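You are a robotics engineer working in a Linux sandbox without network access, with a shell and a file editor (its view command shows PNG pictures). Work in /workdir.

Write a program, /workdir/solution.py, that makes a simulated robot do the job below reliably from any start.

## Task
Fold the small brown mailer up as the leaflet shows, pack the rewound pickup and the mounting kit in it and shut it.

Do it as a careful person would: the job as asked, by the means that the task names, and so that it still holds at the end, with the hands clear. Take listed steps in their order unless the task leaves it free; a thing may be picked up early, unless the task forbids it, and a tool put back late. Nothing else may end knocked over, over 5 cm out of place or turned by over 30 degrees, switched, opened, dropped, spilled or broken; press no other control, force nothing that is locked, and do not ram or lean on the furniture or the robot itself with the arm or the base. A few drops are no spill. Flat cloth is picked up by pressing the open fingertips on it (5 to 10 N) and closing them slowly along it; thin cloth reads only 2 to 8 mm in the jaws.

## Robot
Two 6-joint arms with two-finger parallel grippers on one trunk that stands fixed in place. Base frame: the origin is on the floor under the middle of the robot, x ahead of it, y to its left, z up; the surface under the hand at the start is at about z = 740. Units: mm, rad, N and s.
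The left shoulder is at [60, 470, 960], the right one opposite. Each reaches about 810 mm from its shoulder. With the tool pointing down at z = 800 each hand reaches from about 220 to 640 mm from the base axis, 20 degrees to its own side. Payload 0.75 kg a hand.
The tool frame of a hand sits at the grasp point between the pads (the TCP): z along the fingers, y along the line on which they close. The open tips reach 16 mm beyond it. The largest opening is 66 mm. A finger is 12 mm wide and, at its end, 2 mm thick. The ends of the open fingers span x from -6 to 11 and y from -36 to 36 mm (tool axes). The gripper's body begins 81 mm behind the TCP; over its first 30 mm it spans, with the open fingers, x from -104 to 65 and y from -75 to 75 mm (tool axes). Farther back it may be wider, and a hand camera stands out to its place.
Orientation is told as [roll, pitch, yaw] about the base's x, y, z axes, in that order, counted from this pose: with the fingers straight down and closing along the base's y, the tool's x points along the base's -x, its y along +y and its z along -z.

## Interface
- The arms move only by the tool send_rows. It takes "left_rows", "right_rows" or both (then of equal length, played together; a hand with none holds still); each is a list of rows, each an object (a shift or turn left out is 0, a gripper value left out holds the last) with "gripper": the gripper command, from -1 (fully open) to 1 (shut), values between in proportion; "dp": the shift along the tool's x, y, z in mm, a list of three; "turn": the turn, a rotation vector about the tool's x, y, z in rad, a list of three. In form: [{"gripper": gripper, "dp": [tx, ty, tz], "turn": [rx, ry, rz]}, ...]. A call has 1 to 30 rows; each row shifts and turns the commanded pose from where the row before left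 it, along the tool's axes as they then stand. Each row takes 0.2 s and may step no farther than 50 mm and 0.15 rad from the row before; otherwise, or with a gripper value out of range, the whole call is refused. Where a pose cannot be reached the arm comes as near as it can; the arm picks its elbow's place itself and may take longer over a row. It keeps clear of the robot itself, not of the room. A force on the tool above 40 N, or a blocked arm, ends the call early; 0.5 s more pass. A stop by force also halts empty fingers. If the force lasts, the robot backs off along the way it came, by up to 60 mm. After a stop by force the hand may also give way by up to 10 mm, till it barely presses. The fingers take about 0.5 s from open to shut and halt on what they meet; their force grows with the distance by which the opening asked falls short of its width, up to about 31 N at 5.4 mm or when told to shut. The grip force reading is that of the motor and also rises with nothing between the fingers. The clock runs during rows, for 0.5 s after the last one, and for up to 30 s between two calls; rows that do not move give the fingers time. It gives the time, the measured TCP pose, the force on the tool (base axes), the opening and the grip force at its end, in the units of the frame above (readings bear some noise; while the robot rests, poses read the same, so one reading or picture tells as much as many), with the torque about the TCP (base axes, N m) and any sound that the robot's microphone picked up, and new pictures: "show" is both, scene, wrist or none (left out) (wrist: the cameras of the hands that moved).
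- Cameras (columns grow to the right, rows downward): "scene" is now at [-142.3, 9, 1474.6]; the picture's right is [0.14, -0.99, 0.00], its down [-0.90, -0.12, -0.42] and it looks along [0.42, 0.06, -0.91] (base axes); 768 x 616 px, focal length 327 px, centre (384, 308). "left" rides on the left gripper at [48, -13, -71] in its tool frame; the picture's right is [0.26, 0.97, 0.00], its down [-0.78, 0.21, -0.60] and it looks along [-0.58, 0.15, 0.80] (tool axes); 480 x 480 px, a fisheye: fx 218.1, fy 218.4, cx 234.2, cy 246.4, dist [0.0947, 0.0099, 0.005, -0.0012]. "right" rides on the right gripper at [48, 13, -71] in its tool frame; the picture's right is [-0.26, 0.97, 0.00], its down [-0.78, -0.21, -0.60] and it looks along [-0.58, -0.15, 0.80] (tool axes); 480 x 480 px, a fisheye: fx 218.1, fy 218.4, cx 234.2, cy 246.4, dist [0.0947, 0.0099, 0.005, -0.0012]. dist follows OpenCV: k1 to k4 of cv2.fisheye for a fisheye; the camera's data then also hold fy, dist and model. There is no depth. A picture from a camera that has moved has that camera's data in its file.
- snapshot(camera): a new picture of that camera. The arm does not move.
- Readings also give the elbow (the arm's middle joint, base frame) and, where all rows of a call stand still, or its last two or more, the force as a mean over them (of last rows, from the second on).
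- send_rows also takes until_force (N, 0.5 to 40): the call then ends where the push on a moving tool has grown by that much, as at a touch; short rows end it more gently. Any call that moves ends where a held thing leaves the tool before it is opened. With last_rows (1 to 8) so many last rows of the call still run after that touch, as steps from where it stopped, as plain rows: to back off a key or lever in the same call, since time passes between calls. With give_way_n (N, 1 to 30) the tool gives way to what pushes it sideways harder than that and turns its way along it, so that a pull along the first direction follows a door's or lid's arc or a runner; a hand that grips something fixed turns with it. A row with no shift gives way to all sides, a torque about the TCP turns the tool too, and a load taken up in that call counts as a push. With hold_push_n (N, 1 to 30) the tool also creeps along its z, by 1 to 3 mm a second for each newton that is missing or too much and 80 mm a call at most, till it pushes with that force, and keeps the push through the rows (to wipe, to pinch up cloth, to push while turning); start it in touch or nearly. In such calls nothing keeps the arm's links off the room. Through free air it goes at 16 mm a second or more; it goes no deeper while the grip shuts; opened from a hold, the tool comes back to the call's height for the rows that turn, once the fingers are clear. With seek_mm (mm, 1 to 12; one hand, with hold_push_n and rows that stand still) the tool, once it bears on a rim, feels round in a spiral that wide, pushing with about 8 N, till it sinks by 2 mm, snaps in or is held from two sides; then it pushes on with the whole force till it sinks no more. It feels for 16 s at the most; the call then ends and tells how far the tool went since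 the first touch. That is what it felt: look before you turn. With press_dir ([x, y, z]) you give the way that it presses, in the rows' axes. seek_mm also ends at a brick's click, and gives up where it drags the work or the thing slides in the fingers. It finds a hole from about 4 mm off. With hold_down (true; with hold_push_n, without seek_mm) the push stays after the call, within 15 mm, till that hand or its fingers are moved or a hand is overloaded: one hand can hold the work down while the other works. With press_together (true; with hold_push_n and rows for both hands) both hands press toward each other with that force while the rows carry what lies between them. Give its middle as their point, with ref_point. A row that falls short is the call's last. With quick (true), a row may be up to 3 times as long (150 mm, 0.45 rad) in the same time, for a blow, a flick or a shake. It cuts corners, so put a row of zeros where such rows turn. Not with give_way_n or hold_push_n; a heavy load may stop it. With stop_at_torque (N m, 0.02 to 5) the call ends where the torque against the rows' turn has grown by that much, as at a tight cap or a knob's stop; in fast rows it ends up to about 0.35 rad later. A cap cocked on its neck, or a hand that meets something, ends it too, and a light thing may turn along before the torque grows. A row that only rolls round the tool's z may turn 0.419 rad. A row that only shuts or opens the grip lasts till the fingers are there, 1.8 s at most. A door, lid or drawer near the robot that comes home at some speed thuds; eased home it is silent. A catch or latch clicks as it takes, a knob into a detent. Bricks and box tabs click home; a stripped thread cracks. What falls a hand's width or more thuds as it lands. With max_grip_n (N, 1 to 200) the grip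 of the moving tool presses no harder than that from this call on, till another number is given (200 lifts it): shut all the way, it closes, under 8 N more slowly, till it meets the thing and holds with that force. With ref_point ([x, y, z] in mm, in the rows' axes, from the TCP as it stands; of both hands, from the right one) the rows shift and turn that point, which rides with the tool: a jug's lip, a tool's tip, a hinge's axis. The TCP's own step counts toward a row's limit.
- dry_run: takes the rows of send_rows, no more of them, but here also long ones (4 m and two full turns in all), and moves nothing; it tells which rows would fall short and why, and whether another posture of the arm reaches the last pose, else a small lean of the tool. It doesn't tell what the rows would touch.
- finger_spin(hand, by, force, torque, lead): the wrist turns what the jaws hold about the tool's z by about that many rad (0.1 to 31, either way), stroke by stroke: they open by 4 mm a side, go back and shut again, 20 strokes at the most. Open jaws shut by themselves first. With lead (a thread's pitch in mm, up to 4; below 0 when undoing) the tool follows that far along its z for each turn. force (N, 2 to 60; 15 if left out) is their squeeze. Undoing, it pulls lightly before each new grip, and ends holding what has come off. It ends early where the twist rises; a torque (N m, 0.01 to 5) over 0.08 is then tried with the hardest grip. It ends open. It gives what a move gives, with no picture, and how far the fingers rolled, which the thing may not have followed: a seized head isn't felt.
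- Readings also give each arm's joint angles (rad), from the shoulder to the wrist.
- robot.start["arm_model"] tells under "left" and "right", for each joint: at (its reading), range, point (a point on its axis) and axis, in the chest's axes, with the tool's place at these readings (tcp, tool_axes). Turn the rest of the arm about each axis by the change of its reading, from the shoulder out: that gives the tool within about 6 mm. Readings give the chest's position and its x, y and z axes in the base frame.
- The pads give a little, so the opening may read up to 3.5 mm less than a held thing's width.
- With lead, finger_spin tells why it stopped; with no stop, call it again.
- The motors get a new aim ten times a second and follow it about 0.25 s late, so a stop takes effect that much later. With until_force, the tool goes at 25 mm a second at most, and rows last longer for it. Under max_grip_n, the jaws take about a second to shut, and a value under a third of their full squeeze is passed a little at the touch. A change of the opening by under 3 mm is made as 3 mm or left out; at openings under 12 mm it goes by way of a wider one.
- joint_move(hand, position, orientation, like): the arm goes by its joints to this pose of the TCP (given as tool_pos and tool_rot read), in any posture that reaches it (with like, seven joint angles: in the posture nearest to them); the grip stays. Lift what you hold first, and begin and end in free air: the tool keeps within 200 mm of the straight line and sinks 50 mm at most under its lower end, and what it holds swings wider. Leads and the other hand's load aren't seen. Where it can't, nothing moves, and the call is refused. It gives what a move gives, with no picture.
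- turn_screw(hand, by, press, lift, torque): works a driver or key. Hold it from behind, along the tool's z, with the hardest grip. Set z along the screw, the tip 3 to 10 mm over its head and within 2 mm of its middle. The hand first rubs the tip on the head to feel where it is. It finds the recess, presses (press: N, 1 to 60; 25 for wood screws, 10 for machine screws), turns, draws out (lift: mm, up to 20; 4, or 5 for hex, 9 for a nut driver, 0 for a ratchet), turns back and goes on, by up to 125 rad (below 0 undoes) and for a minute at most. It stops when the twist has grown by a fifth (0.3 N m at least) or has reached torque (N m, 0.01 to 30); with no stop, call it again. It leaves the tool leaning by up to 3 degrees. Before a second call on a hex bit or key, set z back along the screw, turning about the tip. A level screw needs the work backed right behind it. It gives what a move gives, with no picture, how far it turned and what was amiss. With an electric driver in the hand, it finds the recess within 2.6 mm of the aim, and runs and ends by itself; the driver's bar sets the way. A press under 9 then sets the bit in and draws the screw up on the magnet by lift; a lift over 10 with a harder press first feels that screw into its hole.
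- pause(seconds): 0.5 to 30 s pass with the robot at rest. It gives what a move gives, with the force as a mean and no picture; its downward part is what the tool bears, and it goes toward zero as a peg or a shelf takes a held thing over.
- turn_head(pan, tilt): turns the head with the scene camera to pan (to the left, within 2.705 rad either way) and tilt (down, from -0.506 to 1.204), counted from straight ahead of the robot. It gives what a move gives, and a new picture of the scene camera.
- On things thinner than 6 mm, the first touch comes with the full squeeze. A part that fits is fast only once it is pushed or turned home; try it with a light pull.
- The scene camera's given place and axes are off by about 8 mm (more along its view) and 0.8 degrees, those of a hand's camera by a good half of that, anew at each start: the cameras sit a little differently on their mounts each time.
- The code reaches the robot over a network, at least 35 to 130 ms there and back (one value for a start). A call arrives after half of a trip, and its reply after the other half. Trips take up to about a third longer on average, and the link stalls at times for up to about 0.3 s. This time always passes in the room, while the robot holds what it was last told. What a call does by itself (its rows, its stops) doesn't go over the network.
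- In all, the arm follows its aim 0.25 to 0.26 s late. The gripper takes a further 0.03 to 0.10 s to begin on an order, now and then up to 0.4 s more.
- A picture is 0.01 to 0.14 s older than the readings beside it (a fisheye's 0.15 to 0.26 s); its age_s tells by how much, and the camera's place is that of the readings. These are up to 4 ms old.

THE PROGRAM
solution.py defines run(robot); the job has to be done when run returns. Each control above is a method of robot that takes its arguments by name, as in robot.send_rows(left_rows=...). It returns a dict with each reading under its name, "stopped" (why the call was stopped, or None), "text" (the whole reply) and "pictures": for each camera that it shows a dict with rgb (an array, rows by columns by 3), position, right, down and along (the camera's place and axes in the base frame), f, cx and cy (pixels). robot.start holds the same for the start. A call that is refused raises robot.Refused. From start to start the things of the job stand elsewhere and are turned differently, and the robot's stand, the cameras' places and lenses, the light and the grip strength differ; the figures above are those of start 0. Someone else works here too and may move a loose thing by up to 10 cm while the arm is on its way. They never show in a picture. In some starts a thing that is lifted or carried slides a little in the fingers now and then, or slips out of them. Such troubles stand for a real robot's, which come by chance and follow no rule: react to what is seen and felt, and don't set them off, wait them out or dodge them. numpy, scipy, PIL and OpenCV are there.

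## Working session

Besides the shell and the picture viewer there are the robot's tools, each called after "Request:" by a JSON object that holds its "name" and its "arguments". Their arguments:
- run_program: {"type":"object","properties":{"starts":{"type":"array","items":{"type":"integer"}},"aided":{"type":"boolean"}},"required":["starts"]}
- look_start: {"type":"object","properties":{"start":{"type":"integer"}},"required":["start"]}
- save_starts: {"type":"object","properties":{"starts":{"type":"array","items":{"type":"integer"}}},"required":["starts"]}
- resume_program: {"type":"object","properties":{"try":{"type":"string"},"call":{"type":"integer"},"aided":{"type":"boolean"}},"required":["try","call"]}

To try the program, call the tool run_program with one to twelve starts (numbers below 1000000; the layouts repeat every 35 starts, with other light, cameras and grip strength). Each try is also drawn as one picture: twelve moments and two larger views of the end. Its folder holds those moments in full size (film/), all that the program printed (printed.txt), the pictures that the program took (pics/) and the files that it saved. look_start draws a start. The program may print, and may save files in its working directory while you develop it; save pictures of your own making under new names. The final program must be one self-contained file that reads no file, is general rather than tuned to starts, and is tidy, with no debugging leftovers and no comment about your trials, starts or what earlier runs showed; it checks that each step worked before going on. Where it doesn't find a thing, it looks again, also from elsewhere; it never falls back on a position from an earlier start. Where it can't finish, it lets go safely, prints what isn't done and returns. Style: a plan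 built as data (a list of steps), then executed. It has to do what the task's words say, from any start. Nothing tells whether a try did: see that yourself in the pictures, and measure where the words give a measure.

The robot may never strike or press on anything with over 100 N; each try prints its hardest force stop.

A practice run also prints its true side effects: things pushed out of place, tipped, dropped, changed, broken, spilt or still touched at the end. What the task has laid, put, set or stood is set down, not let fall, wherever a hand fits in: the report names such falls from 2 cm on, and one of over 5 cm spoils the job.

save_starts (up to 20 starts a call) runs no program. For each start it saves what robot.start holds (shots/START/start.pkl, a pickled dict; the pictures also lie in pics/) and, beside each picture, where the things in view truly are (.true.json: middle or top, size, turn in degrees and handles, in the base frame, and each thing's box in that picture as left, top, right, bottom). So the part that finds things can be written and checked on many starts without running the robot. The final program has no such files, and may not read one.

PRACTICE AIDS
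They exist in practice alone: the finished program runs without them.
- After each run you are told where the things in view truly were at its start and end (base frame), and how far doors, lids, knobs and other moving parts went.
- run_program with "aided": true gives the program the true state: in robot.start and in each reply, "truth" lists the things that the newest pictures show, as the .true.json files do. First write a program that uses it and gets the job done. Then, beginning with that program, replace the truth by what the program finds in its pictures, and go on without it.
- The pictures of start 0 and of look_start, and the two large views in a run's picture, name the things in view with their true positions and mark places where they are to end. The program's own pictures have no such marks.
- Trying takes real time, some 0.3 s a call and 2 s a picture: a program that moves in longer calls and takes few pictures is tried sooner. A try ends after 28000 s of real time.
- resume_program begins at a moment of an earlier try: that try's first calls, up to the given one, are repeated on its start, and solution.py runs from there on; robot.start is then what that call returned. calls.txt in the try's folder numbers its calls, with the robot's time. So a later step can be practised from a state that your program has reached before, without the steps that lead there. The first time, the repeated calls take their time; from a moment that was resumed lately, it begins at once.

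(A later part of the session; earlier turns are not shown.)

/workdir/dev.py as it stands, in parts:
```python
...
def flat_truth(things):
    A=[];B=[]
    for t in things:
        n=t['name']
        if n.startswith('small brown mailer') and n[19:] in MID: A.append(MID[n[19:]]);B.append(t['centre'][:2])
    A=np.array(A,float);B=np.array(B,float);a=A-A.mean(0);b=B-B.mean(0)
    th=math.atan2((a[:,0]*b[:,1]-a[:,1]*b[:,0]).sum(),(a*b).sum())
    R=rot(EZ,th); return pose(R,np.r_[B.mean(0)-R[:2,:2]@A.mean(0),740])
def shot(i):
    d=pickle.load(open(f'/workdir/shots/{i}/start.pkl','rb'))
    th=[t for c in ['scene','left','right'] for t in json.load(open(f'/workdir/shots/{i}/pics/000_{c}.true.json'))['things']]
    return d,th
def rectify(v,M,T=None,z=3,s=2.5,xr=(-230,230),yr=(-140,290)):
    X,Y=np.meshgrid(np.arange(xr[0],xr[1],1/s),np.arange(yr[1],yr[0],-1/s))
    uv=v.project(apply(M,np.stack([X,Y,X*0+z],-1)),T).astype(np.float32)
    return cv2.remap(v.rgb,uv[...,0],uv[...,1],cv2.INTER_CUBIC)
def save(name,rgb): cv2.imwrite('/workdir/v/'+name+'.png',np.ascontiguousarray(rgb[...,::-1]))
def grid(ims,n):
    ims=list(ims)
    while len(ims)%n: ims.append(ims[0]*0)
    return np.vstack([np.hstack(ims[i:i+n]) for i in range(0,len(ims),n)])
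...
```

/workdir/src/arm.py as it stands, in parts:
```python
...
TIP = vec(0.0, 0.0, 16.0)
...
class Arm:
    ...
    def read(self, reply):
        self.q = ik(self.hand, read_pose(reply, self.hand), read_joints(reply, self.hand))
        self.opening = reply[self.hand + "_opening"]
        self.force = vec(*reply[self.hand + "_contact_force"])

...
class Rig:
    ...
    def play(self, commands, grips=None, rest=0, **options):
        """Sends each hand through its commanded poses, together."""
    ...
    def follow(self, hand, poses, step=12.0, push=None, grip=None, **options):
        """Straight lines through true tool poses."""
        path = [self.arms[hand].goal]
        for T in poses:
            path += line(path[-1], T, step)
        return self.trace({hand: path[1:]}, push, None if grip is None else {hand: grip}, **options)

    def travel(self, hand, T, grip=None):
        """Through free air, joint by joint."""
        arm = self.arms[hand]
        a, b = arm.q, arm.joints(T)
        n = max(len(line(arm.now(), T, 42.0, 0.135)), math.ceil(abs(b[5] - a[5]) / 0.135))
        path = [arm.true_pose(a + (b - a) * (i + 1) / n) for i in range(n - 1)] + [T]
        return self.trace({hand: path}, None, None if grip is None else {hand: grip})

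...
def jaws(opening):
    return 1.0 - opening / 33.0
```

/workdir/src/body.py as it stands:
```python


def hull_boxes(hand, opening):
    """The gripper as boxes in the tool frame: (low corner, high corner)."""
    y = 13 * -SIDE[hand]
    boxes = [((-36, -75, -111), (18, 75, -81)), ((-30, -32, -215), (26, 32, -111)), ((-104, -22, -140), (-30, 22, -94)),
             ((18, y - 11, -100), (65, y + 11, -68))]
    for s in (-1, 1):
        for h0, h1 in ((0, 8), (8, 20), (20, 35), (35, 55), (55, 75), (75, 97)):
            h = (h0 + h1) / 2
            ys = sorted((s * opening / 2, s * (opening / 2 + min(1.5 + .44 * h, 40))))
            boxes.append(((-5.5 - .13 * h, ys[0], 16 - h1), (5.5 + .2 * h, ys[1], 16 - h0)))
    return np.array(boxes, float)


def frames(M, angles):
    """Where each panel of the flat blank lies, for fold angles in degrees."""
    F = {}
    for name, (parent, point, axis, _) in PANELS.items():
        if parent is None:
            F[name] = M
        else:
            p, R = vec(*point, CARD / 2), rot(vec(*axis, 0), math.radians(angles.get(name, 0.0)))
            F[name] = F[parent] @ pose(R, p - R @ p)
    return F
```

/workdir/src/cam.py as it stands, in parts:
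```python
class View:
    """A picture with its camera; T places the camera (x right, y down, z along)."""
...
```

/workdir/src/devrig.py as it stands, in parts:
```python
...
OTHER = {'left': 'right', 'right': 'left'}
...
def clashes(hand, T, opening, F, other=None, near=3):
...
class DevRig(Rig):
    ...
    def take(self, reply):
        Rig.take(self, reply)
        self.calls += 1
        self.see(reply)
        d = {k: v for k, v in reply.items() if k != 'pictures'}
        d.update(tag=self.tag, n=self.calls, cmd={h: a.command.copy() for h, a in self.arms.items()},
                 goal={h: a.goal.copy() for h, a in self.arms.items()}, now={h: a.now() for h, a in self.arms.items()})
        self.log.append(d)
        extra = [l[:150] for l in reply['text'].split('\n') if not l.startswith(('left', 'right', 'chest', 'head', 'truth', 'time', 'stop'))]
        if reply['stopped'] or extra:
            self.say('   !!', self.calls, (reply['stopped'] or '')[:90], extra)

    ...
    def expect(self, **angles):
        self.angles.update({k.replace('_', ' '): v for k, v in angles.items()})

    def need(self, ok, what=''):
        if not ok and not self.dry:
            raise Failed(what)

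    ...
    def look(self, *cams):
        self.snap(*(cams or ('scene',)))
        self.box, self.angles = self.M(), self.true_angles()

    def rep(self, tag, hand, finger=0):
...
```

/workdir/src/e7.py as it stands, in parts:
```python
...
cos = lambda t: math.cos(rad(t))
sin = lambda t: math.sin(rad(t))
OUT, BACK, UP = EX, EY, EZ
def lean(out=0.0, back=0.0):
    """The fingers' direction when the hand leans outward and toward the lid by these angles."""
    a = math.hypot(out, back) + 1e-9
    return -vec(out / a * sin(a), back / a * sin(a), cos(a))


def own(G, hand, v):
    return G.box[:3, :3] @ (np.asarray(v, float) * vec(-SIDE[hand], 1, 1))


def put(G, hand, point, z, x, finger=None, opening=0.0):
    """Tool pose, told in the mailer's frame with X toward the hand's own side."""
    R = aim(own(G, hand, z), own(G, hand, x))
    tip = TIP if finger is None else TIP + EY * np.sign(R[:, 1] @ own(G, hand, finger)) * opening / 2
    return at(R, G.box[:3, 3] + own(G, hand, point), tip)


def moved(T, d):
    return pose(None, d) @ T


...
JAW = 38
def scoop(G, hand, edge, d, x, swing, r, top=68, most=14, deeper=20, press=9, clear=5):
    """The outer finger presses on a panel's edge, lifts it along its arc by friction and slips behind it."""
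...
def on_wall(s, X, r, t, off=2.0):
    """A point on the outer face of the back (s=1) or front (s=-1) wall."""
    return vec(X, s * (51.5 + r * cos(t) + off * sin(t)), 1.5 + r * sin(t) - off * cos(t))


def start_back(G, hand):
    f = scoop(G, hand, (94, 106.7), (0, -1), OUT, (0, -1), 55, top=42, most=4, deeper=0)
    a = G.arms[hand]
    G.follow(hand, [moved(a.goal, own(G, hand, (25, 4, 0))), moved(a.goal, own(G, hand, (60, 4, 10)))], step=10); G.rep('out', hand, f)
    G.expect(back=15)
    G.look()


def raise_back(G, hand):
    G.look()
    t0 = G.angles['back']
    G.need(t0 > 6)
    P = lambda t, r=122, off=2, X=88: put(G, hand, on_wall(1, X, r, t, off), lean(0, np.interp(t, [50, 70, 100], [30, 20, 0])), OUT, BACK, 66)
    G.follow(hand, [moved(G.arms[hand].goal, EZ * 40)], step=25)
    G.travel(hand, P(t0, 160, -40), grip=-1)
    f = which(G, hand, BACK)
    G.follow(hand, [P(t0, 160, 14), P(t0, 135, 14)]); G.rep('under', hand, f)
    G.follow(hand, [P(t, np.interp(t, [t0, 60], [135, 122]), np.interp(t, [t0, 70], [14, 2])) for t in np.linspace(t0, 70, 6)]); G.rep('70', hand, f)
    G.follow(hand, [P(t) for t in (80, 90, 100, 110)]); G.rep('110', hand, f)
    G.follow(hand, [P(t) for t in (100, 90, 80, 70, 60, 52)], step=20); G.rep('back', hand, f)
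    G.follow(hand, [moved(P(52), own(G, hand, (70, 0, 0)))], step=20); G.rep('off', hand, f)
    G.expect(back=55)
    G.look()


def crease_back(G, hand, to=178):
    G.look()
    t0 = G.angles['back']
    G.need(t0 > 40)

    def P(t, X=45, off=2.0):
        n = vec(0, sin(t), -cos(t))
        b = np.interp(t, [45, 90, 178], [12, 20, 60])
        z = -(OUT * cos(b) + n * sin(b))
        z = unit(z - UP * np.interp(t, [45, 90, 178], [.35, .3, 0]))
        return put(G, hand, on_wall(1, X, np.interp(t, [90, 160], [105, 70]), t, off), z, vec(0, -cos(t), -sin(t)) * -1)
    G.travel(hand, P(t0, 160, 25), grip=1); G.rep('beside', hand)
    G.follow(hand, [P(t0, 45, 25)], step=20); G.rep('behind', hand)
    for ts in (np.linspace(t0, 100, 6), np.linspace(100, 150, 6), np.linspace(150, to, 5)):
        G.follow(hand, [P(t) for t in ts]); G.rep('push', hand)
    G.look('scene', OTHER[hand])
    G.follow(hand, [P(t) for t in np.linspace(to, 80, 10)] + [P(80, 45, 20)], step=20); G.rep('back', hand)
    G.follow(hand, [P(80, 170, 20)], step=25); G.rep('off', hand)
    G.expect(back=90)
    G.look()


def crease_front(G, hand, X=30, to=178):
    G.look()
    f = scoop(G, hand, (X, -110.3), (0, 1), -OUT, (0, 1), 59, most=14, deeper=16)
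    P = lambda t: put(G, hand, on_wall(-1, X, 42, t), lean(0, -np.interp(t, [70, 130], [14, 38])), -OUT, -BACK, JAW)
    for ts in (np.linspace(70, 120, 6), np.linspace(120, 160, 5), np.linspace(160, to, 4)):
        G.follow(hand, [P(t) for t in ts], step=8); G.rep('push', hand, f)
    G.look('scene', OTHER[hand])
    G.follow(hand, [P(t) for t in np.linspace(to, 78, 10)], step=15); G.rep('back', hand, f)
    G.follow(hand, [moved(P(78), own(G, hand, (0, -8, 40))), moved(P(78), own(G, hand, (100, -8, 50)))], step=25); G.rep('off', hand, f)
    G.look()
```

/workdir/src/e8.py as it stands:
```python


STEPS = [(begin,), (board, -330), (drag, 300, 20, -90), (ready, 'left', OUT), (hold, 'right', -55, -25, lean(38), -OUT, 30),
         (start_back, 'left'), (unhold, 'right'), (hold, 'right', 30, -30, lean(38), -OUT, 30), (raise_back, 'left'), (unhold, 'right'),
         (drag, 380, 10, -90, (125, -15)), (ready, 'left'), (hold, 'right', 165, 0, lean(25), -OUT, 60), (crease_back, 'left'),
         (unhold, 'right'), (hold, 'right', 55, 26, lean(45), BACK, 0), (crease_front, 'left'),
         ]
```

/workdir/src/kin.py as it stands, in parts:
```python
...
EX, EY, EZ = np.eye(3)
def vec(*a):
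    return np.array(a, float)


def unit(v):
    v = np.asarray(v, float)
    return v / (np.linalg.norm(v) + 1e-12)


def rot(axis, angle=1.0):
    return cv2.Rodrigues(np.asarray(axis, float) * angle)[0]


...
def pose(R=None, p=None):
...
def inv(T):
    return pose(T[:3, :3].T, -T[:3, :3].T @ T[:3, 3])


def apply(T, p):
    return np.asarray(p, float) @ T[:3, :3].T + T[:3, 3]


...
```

```bash
cd /workdir && cat flatfit.py && cat an2.py && cat > an5.py <<'E'
exec(open('dev.py').read())
ims=[]
for i in range(35):
    d,th=shot(i); v=View(d['pictures']['scene']); M=flat_truth(th)
    im=rectify(v,pose(rot(EZ,-math.pi/2),(0,0,740)),z=0,s=.29,xr=(-520,520),yr=(170,880)).copy()
    for x in (300,500,600,700): 
        r=int((880-x)*.29); im[r,::4]=(0,255,255)
    im[::4,int(520*.29)]=(0,255,255)
    cv2.putText(im,str(i),(2,14),0,.5,(0,255,0),2); ims.append(im)
save('a',grid(ims,6))
E
python3 an5.py
```

```text
exec(open('/workdir/dev.py').read())
from scipy.ndimage import map_coordinates, gaussian_filter
def outline_samples(step=5):
    S=4;im=np.zeros((500*S,500*S),np.uint8)
    for n,(_,_,_,o) in PANELS.items(): cv2.fillPoly(im,[np.int32((np.array(o)+[250,200])*S)],1)
    im=cv2.morphologyEx(im,cv2.MORPH_CLOSE,np.ones((13,13)))
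    P=[];N=[]
    for n,(_,_,_,o) in PANELS.items():
        o=np.array(o,float)
        for a,b in zip(o,np.roll(o,-1,0)):
            l=np.linalg.norm(b-a);t=(b-a)/l;nn=vec(t[1],-t[0]);k=max(1,int(l/step))
            for u in (np.arange(k)+.5)/k:
                p=a+u*(b-a);q=np.int32((p+nn*1.5+[250,200])*S)
                if not im[q[1],q[0]]: P.append(p);N.append(nn)
    return np.c_[P,np.zeros(len(P))],np.c_[N,np.zeros(len(P))]
OP,ON=outline_samples()
def feat(rgb):
    f=gaussian_filter(rgb.astype(np.float32),(0.8,0.8,0))
    R,G,B=f[...,0],f[...,1],f[...,2]
    hue=(G-B)/np.maximum(R-B,12)
    ok=(R>55)&(R-B>25)
    return hue,np.log(G+8),cv2.erode(ok.astype(np.uint8),np.ones((3,3))).astype(np.float32)
def fit(v,C,sched=(28,20,14,9,6,4,3,3)):
    """C: camera in mailer frame"""
    hue,lg,ok=feat(v.rgb);C0=C.copy()
    for w in sched:
        P=OP.copy();P[:,2]=np.where(((C[:3,3]-P)*ON).sum(1)>0,0.0,3.0)*0+3
        uv=v.project(P,C);t=v.project(P+np.cross(EZ,ON),C)-uv;n=np.c_[-t[:,1],t[:,0]];n/=np.linalg.norm(n,axis=1)[:,None]
        n*=np.sign(((v.project(P+ON,C)-uv)*n).sum(1))[:,None]
        s=np.arange(-w-4,w+4.1,.5);tt=np.c_[-n[:,1],n[:,0]]
        def samp(im): return np.mean([map_coordinates(im,np.moveaxis((uv[:,None]+k*tt[:,None]+s[None,:,None]*n[:,None])[...,::-1],-1,0),order=1) for k in(-1.5,0,1.5)],0)
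        H,Lg,O=samp(hue),samp(lg),samp(ok)
        k=2 if w<8 else 5
        d=lambda A,k:A[:,8-k:A.shape[1]-8-k]-A[:,8+k:A.shape[1]-8+k]
        resp=np.clip(d(H,k),-.1,.12)*6+np.clip(d(Lg,k),-.3,.4)*(1.5 if w<8 else .5)
        resp*=(d(H,7)>0.03)*(O[:,:-16]>.9)*(O[:,16:]>.9)
        i=resp.argmax(1);sc=resp.max(1);off=s[8:-8][i]
        good=(sc>.18)&(np.abs(off)<w)
        if good.sum()<15: return None,0,0
        J=np.stack([((v.project(P,C@pose(rot(e[3:]),e[:3]))-uv)*n).sum(1) for e in np.diag([1,1,1,.01,.01,.01])*.1],1)*10
        x=np.zeros(6)
        for it in range(8):
            r=off-J@x;W=good/(1+(r/max(w/(1+it),.7))**2)**2
            x=np.linalg.solve(J.T@(J*W[:,None])+np.eye(6)*.02,J.T@(W*off))
        C=C@pose(rot(x[3:]*.01),x[:3])
    inl=good&(np.abs(r)<1.2)
    cov=np.linalg.inv(J[inl].T@J[inl]+np.eye(6)*1e-4)
    return C,inl.sum(),np.sqrt(np.diag(cov)).max()
def fit_multi(v,C,Ttool):
    best=(None,0,0)
    rng=np.random.default_rng(0)
    for k in range(8):
        D=Ttool@pose(rot(rng.normal(size=3)*.04*(k>0)),rng.normal(size=3)*4*(k>0))@inv(Ttool)
        r=fit(v,D@C)
        if r[1]>best[1]: best=r
    return best
if __name__=='__main__':
    out={};acc=[]
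    for run in ('004_start7','004_start15','004_start42'):
        L=pickle.load(open(f'runs/{run}/log.pkl','rb'));M=flat_truth(L[0]['truth']);out[run]=[]
        for d in L:
            for c,p in d['pics'].items():
                if c=='scene':continue
                v=View(p);Tt=inv(M)@read_pose(d,c)
                C,n,sd=fit_multi(v,inv(M)@v.T,Tt)
                if C is None: continue
                out[run].append(dict(hand=c,C=M@C,n=n,sd=sd,read=read_pose(d,c),cam=v.T,pic=p,M=M,opening=d[c+'_opening']))
    pickle.dump(out,open('fits.pkl','wb'))
    for run,o in out.items():
        if run!='004_start15': continue
        for f in o:
            Tt=f['C']@inv(f['cam'])@f['read']
            print(run,f['hand'],f['n'],'%.1f'%f['sd'],'dp',Tt[:3,3]-f['read'][:3,3],'drot(tool,deg)',np.degrees(rotvec(f['read'][:3,:3].T@Tt[:3,:3])),'q',ik(f['hand'],f['read']))
exec(open('/workdir/dev.py').read())
from scipy.optimize import least_squares
out=pickle.load(open('fits.pkl','rb'))
def grav(h,q):
    T,ax,pt=chain(h,q)
    ms=[(0.8,(pt[1]+pt[2])/2,1),(0.9,(pt[2]+pt[3])/2,2),(0.9,pt[3]+T[:3,2]*90,4)]
    return np.array([sum(m*9.81e-3*np.dot(ax[j],np.cross(p-pt[j],-EZ)) for m,p,k in ms if k>=j) for j in range(6)])
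for run,o in out.items():
  for h in SIDE:
    F=[f for f in o if f['hand']==h and f['n']>90 and f['sd']<1.3]
    for f in F: f['q']=ik(h,f['read']);f['g']=grav(h,f['q']);f['X']=inv(f['read'])@f['cam']
    X=F[1]['X']
    def res(x,mode):
        r=[]
        for f in F:
            q=f['q']+x[:6]*.01+(f['g']*x[12:18]*.01 if mode>0 else 0)
            C=fk(h,q)@X@pose(rot(x[9:12]*.01),x[6:9])
            A,B=C@inv(X),f['C']@inv(X)
            r.append(np.r_[B[:3,3]-A[:3,3]-(x[18:21] if mode>1 else 0),np.degrees(rotvec(B[:3,:3]@A[:3,:3].T))*2.5])
        return np.array(r)
    for mode in (0,1,2):
        s=least_squares(lambda x:np.r_[res(x,mode).ravel(),x[:6]/4,x[6:9]/4,x[9:12]/1,x[12:18]/2,x[18:]/5],np.zeros(21),loss='soft_l1')
        r=res(s.x,mode);x=s.x
        print(run[4:],h,len(F),mode,'off',x[:6],'cam',x[6:12],'g',x[[13,14,15,16]],x[18:],'\n      res',r.std(0)/[1,1,1,2.5,2.5,2.5])
  print(np.std([(inv(f['read'])@f['cam'])[:3,3] for f in F],0),X[:3,3])
acc=0;W=0
for run,o in out.items():
    for f in o:
        if f['n']<110: continue
        v=View(f['pic']);im=rectify(v,f['M'],f['C'],s=5,xr=(-220,220),yr=(-120,270)).astype(np.float32)
        Xg,Yg=np.meshgrid(np.arange(-220,220,.2),np.arange(270,-120,-.2));c=apply(inv(f['M']),f['C'][:3,3])
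        d2=(Xg-c[0])**2+(Yg-c[1])**2+c[2]**2
        w=(im[...,0]>90)*(c[2]/d2**1.5*1e4)**2
        acc=acc+im*w[...,None];W=W+w
acc=acc+acc[:,::-1];W=W+W[:,::-1]
im=np.uint8(np.clip((acc/(W[...,None]+1e-9)-[100,60,20])*2,0,255))
for n,(_,_,_,o) in PANELS.items():
    for p in o: cv2.circle(im,(int((p[0]+220)*5),int((270-p[1])*5)),2,(0,0,255),-1)
save('a',im[:,1050:])
```

View /workdir/v/a.png

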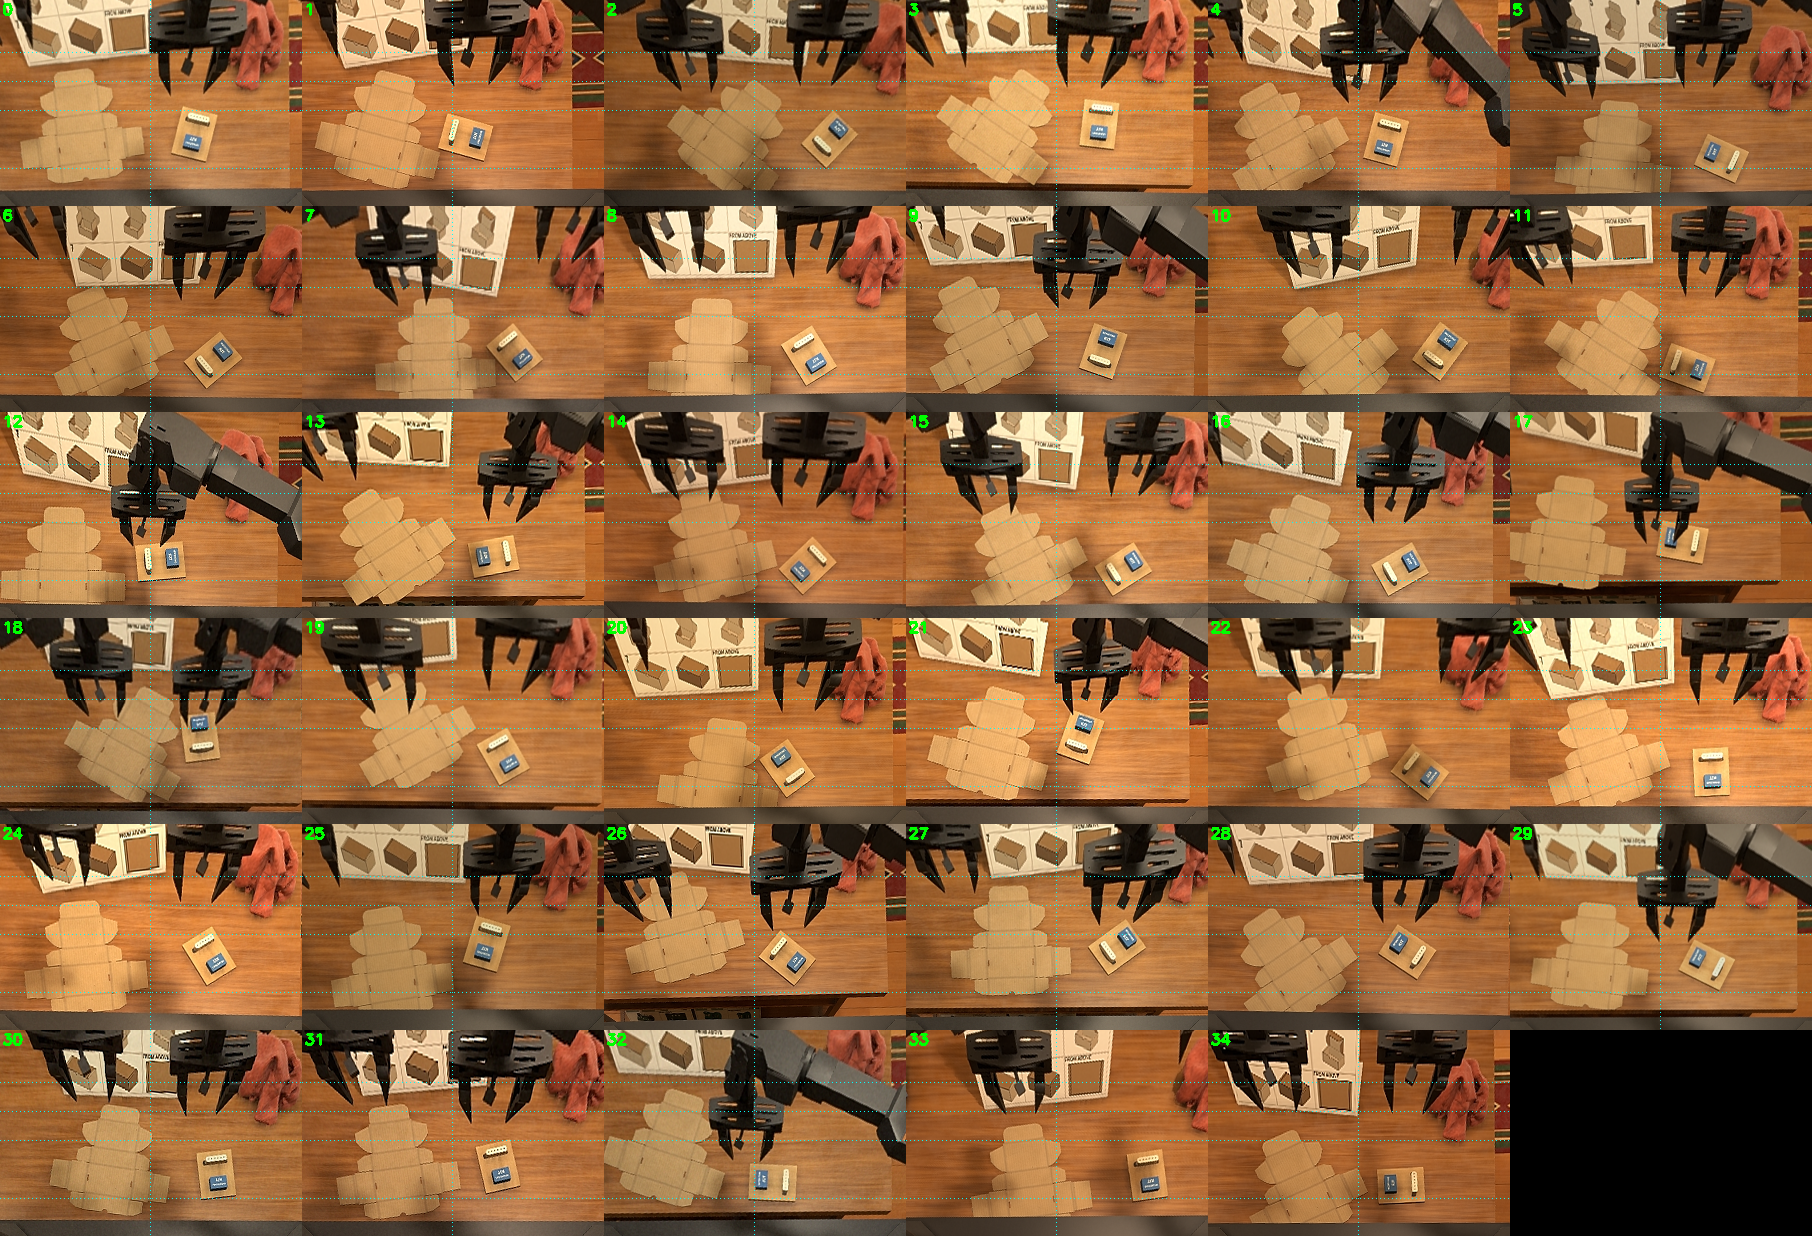

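```bash
cd /workdir && python3 - <<'E'
s=open('src/e7.py').read()
a=s.index('def start_back('); b=s.index('def crease_front')
s=s[:a]+'''def raise_back(G, hand):
    a = G.arms[hand]
    f = scoop(G, hand, (126, 78), (-1, 0), -BACK, (-1, 0), 46, most=10, deeper=14)
    E = lambda t, o: put(G, hand, (81.5 + 28 * cos(t), 80, 1.5 + 28 * sin(t)), lean(np.interp(t, [68, 90], [10, 0])), -BACK, OUT, o)
    G.follow(hand, [E(t, JAW) for t in (78, 90)], step=5); G.rep('ear90', hand, f)
    P = lambda t, k=20: put(G, hand, on_wall(1, 80, 30, t, -k), lean(0, -.45 * t), -BACK)
    G.follow(hand, [P(0)], step=10, grip=jaws(16)); G.rep('astride', hand)
    G.play({}, {hand: 1}, rest=2, max_grip_n=8); G.rep('pinch', hand)
    for ts in ((10, 20, 30, 40), (50, 60, 70), (80, 88)):
        G.follow(hand, [P(t) for t in ts], step=6); G.rep('raise', hand)
    G.follow(hand, [P(t) for t in (75, 60, 45)], step=10); G.rep('back', hand)
    G.play({}, {hand: jaws(60)}, rest=1, max_grip_n=200)
    G.follow(hand, [moved(a.goal, own(G, hand, (10, -40, 50)))], step=20); G.rep('off', hand)
    G.expect(back=42, left_back_ear=43)
    G.look()


def crease_back(G, hand, to=178):
    G.look()
    t0 = G.angles['back']
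    G.need(t0 > 30)

    def P(t, X=50, off=6.0):
        n = vec(0, sin(t), -cos(t))
        b = np.interp(t, [45, 90, 178], [15, 20, 55])
        z = -(OUT * cos(b) + n * sin(b))
        z = unit(z - UP * np.interp(t, [40, 90, 178], [.5, .3, 0]))
        return put(G, hand, on_wall(1, X, np.interp(t, [90, 160], [105, 66]), t, off * np.interp(t, [140, 178], [1, .5])), z, -n)
    G.travel(hand, P(t0, 160, 30), grip=1); G.rep('beside', hand)
    G.follow(hand, [P(t0, 50, 25)], step=20); G.rep('behind', hand)
    for ts in (np.linspace(t0, 100, 6), np.linspace(100, 150, 6), np.linspace(150, to, 5)):
        G.follow(hand, [P(t) for t in ts]); G.rep('push', hand)
    G.look('scene', OTHER[hand])
    G.follow(hand, [P(t) for t in np.linspace(to, 75, 10)] + [P(75, 50, 20)], step=20); G.rep('back', hand)
    G.follow(hand, [P(75, 170, 20)], step=25); G.rep('off', hand)
    G.expect(back=90, left_back_ear=10)
    G.look()


'''+s[b:]
s=s.replace("def crease_front(G, hand, X=30","def crease_front(G, hand, X=-25")
open('src/e7.py','w').write(s)
open('src/e8.py','w').write('''

STEPS = [(begin,), (board, -330), (drag, 303, 20, -90), (ready, 'left', -BACK), (hold, 'right', 55, -27, lean(38), -OUT, 60),
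         (raise_back, 'left'), (unhold, 'right'),
         (drag, 380, 10, -90, (135, -15)), (ready, 'left', -OUT), (hold, 'right', 165, 0, lean(25), -OUT, 60), (crease_back, 'left'),
         (unhold, 'right'), (ready, 'left', OUT), (hold, 'right', 58, 22, lean(43, -12), BACK, 0), (crease_front, 'left'),
         ]
''')
E
sed -i 's/on_wall(-1, X, 42, t), lean(0, -np.interp(t, \[70, 130\], \[14, 38\])), -OUT/on_wall(-1, X, 42, t), lean(0, -np.interp(t, [70, 130], [14, 38])), XX/; s/f = scoop(G, hand, (X, -110.3), (0, 1), -OUT/XX = OUT\n    f = scoop(G, hand, (X, -110.3), (0, 1), XX/' src/e7.py
./mk -r 015 9 kin.py cam.py model.py body.py arm.py devrig.py e7.py e8.py && ./dry
```

```text
-- 1 board   slide:648 r:JOINT5 3.1
-- 1 board   slide:649 r:JOINT5 3.1
-- 1 board   slide:650 r:JOINT5 3.1
-- 1 board   slide:651 r:JOINT5 3
-- 10 crease_back   crease_back:763 l:TABLE -7
-- 10 crease_back   crease_back:764 l:TABLE -6 l:lw/-4 0 l:JOINT1 1.2 l:lw/-5 0
-- 10 crease_back   crease_back:766 l:lw/-4 0 l:TABLE 4 l:lw/+4 0
-- 14 crease_front   scoop:708 l:HAND 10
-- 14 crease_front   scoop:710 l:HAND 2
-- 14 crease_front   scoop:718 l:HAND 3
-- 14 crease_front   crease_front:780 l:HAND 15
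-- 14 crease_front   crease_front:782 l:HAND -3
```

```bash
cd /workdir && sed -i 's/t, off \* np.interp(t, \[140, 178\], \[1, .5\])), z, -n)/t, off * np.interp(t, [140, 178], [1, .5])), z, n if t < 90 else BACK)/' src/e7.py && sed -i "s/58, 22, lean(43, -12)/70, 26, lean(45, -10)/; s/(ready, 'left', -OUT)/(ready, 'left', BACK)/" src/e8.py && sed -i 's/def crease_front(G, hand, X=-25/def crease_front(G, hand, X=-22/' src/e7.py
./mk -r 015 9 kin.py cam.py model.py body.py arm.py devrig.py e7.py e8.py && ./dry
```

```text
-- 1 board   slide:648 r:JOINT5 3.1
-- 1 board   slide:649 r:JOINT5 3.1
-- 1 board   slide:650 r:JOINT5 3.1
-- 1 board   slide:651 r:JOINT5 3
-- 10 crease_back   crease_back:764 l:JOINT1 1.2 l:lw/+5 0
-- 10 crease_back   crease_back:766 l:lw/-4 0 l:lw/+4 0 l:JOINT5 -3 l:lw/cam 0
-- 10 crease_back   crease_back:768 l:JOINT5 -3 l:lw/cam 0
-- 14 crease_front   scoop:710 l:HAND 15
-- 14 crease_front   scoop:718 l:HAND 17
-- 14 crease_front   crease_front:780 l:HAND 12
-- 14 crease_front   crease_front:782 l:HAND 5
```

```bash
cd /workdir && python3 - <<'E'
s=open('dry').read()
s=s.replace("    def rep(self, *a): pass","""    def rep(self, tag, hand, *a):
        if str(self.step) in sys.argv[1:]:
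            T = self.arms[hand].goal; o = self.arms[OTHER[hand]]
            print('     ', tag, hand[0], 'q', self.arms[hand].q.round(2), 'tip', apply(inv(self.box) @ T, TIP).round(), *clashes(hand, T, self.arms[hand].opening, None, (o.hand, o.goal, o.opening)))""")
open('dry','w').write(s)
E
./dry 10 14
```

```text
-- 1 board   slide:648 r:JOINT5 3.1
-- 1 board   slide:649 r:JOINT5 3.1
-- 1 board   slide:650 r:JOINT5 3.1
-- 1 board   slide:651 r:JOINT5 3
      beside l q [-0.19  1.1   1.15 -1.32  1.44  2.9 ] tip [-160.  150.   49.]
-- 10 crease_back   crease_back:764 l:JOINT1 1.2 l:lw/+5 0
      behind l q [-0.39  1.19  0.95 -1.39  1.3   2.74] tip [-50. 146.  53.]
-- 10 crease_back   crease_back:766 l:lw/-4 0 l:lw/+4 0 l:JOINT5 -3 l:lw/cam 0
      push l q [-0.46  0.9   1.35 -1.31  1.39 -2.69] tip [-50.  40. 100.]
      push l q [-0.59  0.79  1.54 -1.04  1.08 -2.95] tip [-50.  -8.  42.]
      push l q [-0.73  0.69  1.75 -1.02  0.61 -3.03] tip [-50. -14.   7.]
-- 10 crease_back   crease_back:768 l:JOINT5 -3 l:lw/cam 0
      back l q [-0.41  1.03  1.14 -1.37  1.4  -2.98] tip [-50.  98.  98.]
      off l q [-0.19  0.93  1.36 -1.26  1.54 -2.82] tip [-170.   98.   98.]
-- 14 crease_front   scoop:710 l:HAND 15
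      down l q [-1.12  0.9   1.18  0.1   1.1   0.37] tip [ 22. -82.   0.] HAND15
-- 14 crease_front   scoop:718 l:HAND 17
      lifted l q [-1.13  0.82  1.18  0.28  1.11  0.28] tip [ 22. -48.  45.]
      push l q [-1.19  0.82  1.29  0.74  0.98 -0.07] tip [ 22. -16.  49.]
-- 14 crease_front   crease_front:780 l:HAND 12
      push l q [-1.18  0.88  1.27  0.85  0.95 -0.16] tip [22.  2. 29.] HAND12
      push l q [-1.18  0.91  1.26  0.86  0.93 -0.17] tip [22.  5. 17.] HAND5
-- 14 crease_front   crease_front:782 l:HAND 5
      back l q [-1.14  0.81  1.2   0.35  1.08  0.23] tip [ 22. -44.  48.]
      off l q [-1.06  0.45  1.69  0.37  0.95  0.27] tip [-78. -52.  98.]
```

```bash
cd /workdir && python3 - <<'E'
s=open('src/e7.py').read()
s=s.replace("z, n if t < 90 else BACK)","z, -n if t > 70 else vec(0, -.94, .34))")
s=s.replace("z = unit(z - UP * np.interp(t, [40, 90, 178], [.5, .3, 0]))","z = unit(z - vec(0, cos(t), sin(t)) * np.interp(t, [40, 90, 140], [.5, .3, 0]))")
s=s.replace("G.travel(hand, P(t0, 160, 30), grip=1)","G.travel(hand, P(t0, 160, 24), grip=1)").replace("[P(t0, 50, 25)]","[P(t0, 50, 22)]")
a=s.index('def crease_front')
s=s[:a]+'''def crease_front(G, hand, X=-22, to=178):
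    f = scoop(G, hand, (X, -110.3), (0, 1), OUT, (0, 1), 59, most=14, deeper=16)
    P = lambda t, o=0: put(G, hand, on_wall(-1, X, 40, t), lean(0, -np.interp(t, [70, 130], [14, 45])), OUT, -BACK, o)
    G.follow(hand, [P(t, JAW) for t in np.linspace(70, 125, 6)], step=8); G.rep('push', hand, f)
    G.follow(hand, [P(132)], step=8, grip=1); G.rep('push', hand, f)
    for ts in (np.linspace(140, 160, 3), np.linspace(160, to, 4)):
        G.follow(hand, [P(t) for t in ts], step=8); G.rep('push', hand, f)
    G.look('scene', OTHER[hand])
    G.follow(hand, [P(t) for t in np.linspace(to, 110, 6)], step=15); G.rep('back', hand, f)
    G.follow(hand, [moved(P(110), own(G, hand, (0, -15, 40))), moved(P(110), own(G, hand, (100, -15, 50)))], step=25); G.rep('off', hand, f)
    G.expect(front=90)
    G.look()
'''
open('src/e7.py','w').write(s)
E
sed -i "s/(ready, 'left', BACK)/(ready, 'left', -BACK)/" src/e8.py
./mk -r 015 9 kin.py cam.py model.py body.py arm.py devrig.py e7.py e8.py && ./dry 10 14
```

```text
-- 1 board   slide:648 r:JOINT5 3.1
-- 1 board   slide:649 r:JOINT5 3.1
-- 1 board   slide:650 r:JOINT5 3.1
-- 1 board   slide:651 r:JOINT5 3
-- 10 crease_back   crease_back:763 l:JOINT1 1.6 l:TABLE -17 l:REACH 0.2
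      beside l q [-0.2   1.61  0.2  -1.35  1.91 -0.23] tip [-160.  146.   54.] TABLE-17
-- 10 crease_back   crease_back:764 l:TABLE -16 l:REACH 0.2 l:JOINT1 1.6
      behind l q [-0.37  1.59  0.2  -1.4   1.74 -0.27] tip [-50. 144.  55.] TABLE-15
-- 10 crease_back   crease_back:766 l:TABLE -9 l:REACH 0.2 l:JOINT1 1.2 l:lw/-4 0 l:lw/+4 0 l:lw/+5 0
      push l q [-0.46  0.89  1.4  -1.36  1.37  0.69] tip [-50.  40. 100.]
      push l q [-0.57  0.81  1.54 -1.12  1.12  1.47] tip [-50.  -8.  42.]
      push l q [-0.73  0.69  1.75 -1.02  0.61  1.66] tip [-50. -14.   7.]
      back l q [-0.41  1.1   0.99 -1.33  1.5   0.08] tip [-50.  98.  98.]
      off l q [-0.19  0.99  1.25 -1.22  1.63  0.26] tip [-170.   98.   98.]
-- 14 crease_front   scoop:710 l:HAND 15
      down l q [-1.12  0.9   1.18  0.1   1.1   0.37] tip [ 22. -82.   0.] HAND15
-- 14 crease_front   scoop:718 l:HAND 17
      lifted l q [-1.13  0.82  1.18  0.28  1.11  0.28] tip [ 22. -48.  45.]
-- 14 crease_front   crease_front:777 l:HAND 21
      push l q [-1.24  0.83  1.34  0.95  0.98 -0.28] tip [ 22. -16.  48.] HAND21
-- 14 crease_front   crease_front:778 l:HAND 17
      push l q [-1.27  0.86  1.37  1.04  0.98 -0.39] tip [ 22. -26.  33.] HAND17
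-- 14 crease_front   crease_front:780 l:HAND 3
      push l q [-1.25  0.91  1.34  1.05  0.96 -0.39] tip [ 22. -15.  17.] HAND3
      push l q [-1.24  0.94  1.33  1.07  0.95 -0.41] tip [ 22. -12.   5.] HAND-3
-- 14 crease_front   crease_front:782 l:HAND -3
      back l q [-1.24  0.81  1.34  0.78  0.97 -0.16] tip [ 22. -40.  40.]
      off l q [-1.19  0.45  1.84  0.86  0.85 -0.25] tip [-78. -55.  90.]
```

```bash
cd /workdir && python3 - <<'E'
s=open('src/e7.py').read()
a=s.index('    def P(t, X=50, off=6.0)'); b=s.index("    G.expect(back=90")
s=s[:a]+'''    P = lambda t, X, off: put(G, hand, on_wall(1, X, np.interp(t, [90, 160], [110, 66]), t, off), lean(np.interp(t, [130, 170], [54, 40]), np.interp(t, [60, 100, 160], [0, 14, 0])), OUT)
    Q = lambda t: P(t, np.interp(t, [t0, 95], [90, 58]), np.interp(t, [t0, 90, 140, 178], [25, 7, 5, 2]))
    G.travel(hand, P(t0, 165, 36), grip=1); G.rep('beside', hand)
    G.follow(hand, [P(t0, 90, 36)], step=20); G.rep('behind', hand)
    for ts in (np.linspace(t0, 100, 6), np.linspace(100, 150, 6), np.linspace(150, to, 5)):
        G.follow(hand, [Q(t) for t in ts]); G.rep('push', hand)
    G.look('scene', OTHER[hand])
    G.follow(hand, [Q(t) for t in np.linspace(to, 80, 10)] + [P(80, 70, 25)], step=20); G.rep('back', hand)
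    G.follow(hand, [P(80, 170, 25)], step=25); G.rep('off', hand)
'''+s[b:]
s=s.replace("P = lambda t, o=0: put(G, hand, on_wall(-1, X, 40, t)","P = lambda t, o=0: put(G, hand, on_wall(-1, np.interp(t, [70, 125], [X, 20]), 40, t)")
open('src/e7.py','w').write(s)
open('src/e8.py','w').write('''

STEPS = [(begin,), (board, -330), (drag, 303, 20, -90), (ready, 'left', -BACK), (hold, 'right', 55, -27, lean(38), -OUT, 60),
         (raise_back, 'left'), (unhold, 'right'),
         (drag, 325, 10, -90, (135, -15)), (ready, 'left', OUT), (hold, 'right', 165, 0, lean(25), -OUT, 60), (crease_back, 'left'),
         (unhold, 'right'), (drag, 380, 10, -90, (145, -15)), (ready, 'left', OUT), (hold, 'right', 70, 26, lean(45, -10), -BACK, 0), (crease_front, 'left'),
         ]
''')
E
./mk -r 015 9 kin.py cam.py model.py body.py arm.py devrig.py e7.py e8.py && ./dry | grep -v board
```

```text
-- 12 drag   drag:676 l:lw/cam 0 r:rw/cam 0
```

Request:
{"name": "resume_program", "arguments": {"try": "015_start7", "call": 9, "aided": true}}

```text
start 7: the program ran to its end; ended at 91 s after 65 calls; force stops 0; side effects: parcel goods was pushed out of place; pickup mailer right inner is still touched; picture: runs/021_start7/film.png
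truly, at the start (base frame, mm): small brown mailer middle [302.0, 68.0, 741.0], turned -88.0 degrees; rewound pickup middle [410.0, -174.0, 756.0], turned 130.0 degrees; small brown mailer inside top [306.0, 68.0, 743.0], turned -88.0 degrees; mounting kit middle [347.0, -226.0, 756.0], turned 130.0 degrees; small brown mailer back wall middle [383.0, 71.0, 741.0], turned to -0.0 degrees (shut 90.0, open 0.0); small brown mailer left back ear middle [378.0, 173.0, 741.0], turned to 0.0 degrees (shut 90.0, open 0.0); small brown mailer left outer wall middle [298.0, 181.0, 741.0], turned to -0.0 degrees (shut 90.0, open 0.0); small brown mailer front wall middle [222.0, 65.0, 741.0], turned to 0.0 degrees (shut 90.0, open 0.0); small brown mailer left wall top middle [297.0, 214.0, 741.0], turned to -0.0 degrees (shut 90.0, open 0.0); small brown mailer left front ear middle [219.0, 168.0, 741.0], turned to -0.0 degrees (shut 90.0, open 0.0); small brown mailer lid middle [463.0, 74.0, 741.0], turned to -0.0 degrees (shut 90.0, open 0.0); small brown mailer right back ear middle [385.0, -31.0, 741.0], turned to 0.0 degrees (shut 90.0, open 0.0); small brown mailer left lid wing middle [459.0, 167.0, 741.0], turned to 0.0 degrees (shut 90.0, open 0.0); small brown mailer left inner wall middle [296.0, 246.0, 741.0], turned to -0.0 degrees (shut 90.0, open 0.0); small brown mailer right outer wall middle [306.0, -45.0, 741.0], turned to -0.0 degrees (shut 90.0, open 0.0); small brown mailer right front ear middle [226.0, -37.0, 741.0], turned to -0.0 degrees (shut 90.0, open 0.0)
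truly, at the end (base frame, mm): small brown mailer middle [323.0, 10.0, 742.0], turned -91.0 degrees; rewound pickup middle [412.0, -306.0, 756.0], turned 126.0 degrees; small brown mailer inside top [327.0, 9.0, 743.0], turned -91.0 degrees; mounting kit middle [346.0, -354.0, 756.0], turned 126.0 degrees; small brown mailer right inner wall middle [319.0, -168.0, 741.0], turned to 0.2 degrees (shut 90.0, open 0.0); small brown mailer right wall top middle [319.0, -136.0, 741.0], turned to -0.2 degrees (shut 90.0, open 0.0); small brown mailer right outer wall middle [320.0, -103.0, 742.0], turned to -0.0 degrees (shut 90.0, open 0.0); small brown mailer right back ear middle [400.0, -95.0, 742.0], turned to 0.0 degrees (shut 90.0, open 0.0); small brown mailer right front ear middle [241.0, -91.0, 742.0], turned to 0.0 degrees (shut 90.0, open 0.0); small brown mailer left inner wall middle [327.0, 187.0, 742.0], turned to -0.0 degrees (shut 90.0, open 0.0); small brown mailer left wall top middle [326.0, 155.0, 742.0], turned to 0.6 degrees (shut 90.0, open 0.0); small brown mailer left outer wall middle [326.0, 123.0, 742.0], turned to -0.0 degrees (shut 90.0, open 0.0); order board middle [376.0, -332.0, 744.0], turned 126.0 degrees; small brown mailer left front ear middle [246.0, 114.0, 742.0], turned to 0.0 degrees (shut 90.0, open 0.0); small brown mailer right lid wing middle [481.0, -88.0, 742.0], turned to 0.0 degrees (shut 90.0, open 0.0); small brown mailer left back ear middle [405.0, 101.0, 759.0], turned to 52.0 degrees (shut 90.0, open 0.0)
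truly, parts that move: small brown mailer back wall turns from 90 (shut) to 0 (open) degrees: -0 at the start, -0 to 0.1 on the way, -0 at the end; small brown mailer left back ear turns from 90 (shut) to 0 (open) degrees: 0 at the start, 0 to 97.5 on the way, 52 at the end; small brown mailer left outer wall turns from 90 (shut) to 0 (open) degrees: -0 at the start, -0.1 to -0 on the way, -0 at the end; small brown mailer front wall turns from 90 (shut) to 0 (open) degrees: 0 at the start, 0 to 0 on the way, 0 at the end; small brown mailer left wall top turns from 90 (shut) to 0 (open) degrees: -0 at the start, -0 to 0.6 on the way, 0.6 at the end; small brown mailer left front ear turns from 90 (shut) to 0 (open) degrees: -0 at the start, -0 to -0 on the way, 0 at the end; small brown mailer lid turns from 90 (shut) to 0 (open) degrees: -0 at the start, -0 to -0 on the way, 0 at the end; small brown mailer right back ear turns from 90 (shut) to 0 (open) degrees: 0 at the start, 0 to 0 on the way, 0 at the end
```

```bash
cd /workdir && ./o 170
```

```text
-- 2 drag [303, 20, -90] from call 9 t 12.5
 14 drag    l at -103 79 3 err -8 5 2 F -15 -8 18 op 0 |  | 307 30 -91  lbe/-0
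 20 drag    l at -104 79 3 err -5 5 2 F -7 -3 18 op 0 |  | 306 26 -92  lbe/-0
-- 3 ready ['left', v] from call 22 t 26.6
-- 4 hold ['right', 55, -27, v, v, 60] from call 23 t 29.7
 26 hold    r at 55 -27 4 err 0 0 -1 F -14 5 21 op 60 |  | 305 26 -92  base/+0 front/-0
-- 5 raise_back ['left'] from call 26 t 34.5
 30 down    l at -131 78 -1 err 0 -0 -0 F -2 -3 3 op 66 |  | 305 25 -92  back/-0
      pushed back 6 6 6 6 6 6 6 5 9 9 6
 42 lifted  l at -103 78 40 err -6 5 10 F -22 -17 21 op 40 | lbe=60 | 307 22 -93  lbe/+0
 43 ear90   l at -80 78 47 err 7 3 18 F -11 -11 17 op 38 | lbe=90 | 307 22 -93  lbe/+0
 44 astride l at -73 78 47 err 13 1 26 F 9 1 17 op 16 |  | 307 22 -93  lbe/+0
 45 pinch   l at -74 78 47 err 11 1 25 F 7 -1 15 op 0 | lbe=98 | 307 22 -93  lbe/-0
 46 raise   l at -82 59 46 err 3 2 10 F 6 5 0 op 0 | lbe=53 | 307 22 -93  
 47 raise   l at -85 38 36 err -0 -0 -0 F 11 6 -8 op 0 |  | 307 22 -93  
 48 raise   l at -85 28 31 err -1 -0 -1 F 0 2 4 op 0 |  | 307 22 -93  
 49 back    l at -84 54 36 err 0 -0 -1 F -10 -7 3 op 0 |  | 307 22 -93  
 51 off     l at -95 14 86 err -1 0 -1 F 11 6 -6 op 60 |  | 307 22 -93  
-- 6 unhold ['right'] from call 52 t 64.2
-- 7 drag [325, 10, -90, (135, -15)] from call 53 t 66.1
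 58 drag    l at -138 -17 2 err -3 -4 1 F -16 -16 25 op 0 |  | 319 10 -92  lo/+0 lt/-0
 64 drag    l at -138 -16 2 err -2 -0 1 F -12 -5 25 op 0 |  | 321 9 -92  lo/-0 lt/+0
-- 8 ready ['left', v] from call 66 t 80.7
-- 9 hold ['right', 165, 0, v, v, 60] from call 67 t 86.2
 70 hold    r at 165 -1 3 err 0 0 -0 F -11 13 21 op 60 |  | 323 10 -91  ri/-0
-- 10 crease_back ['left'] from call 70 t 90.3
FAILED 
```

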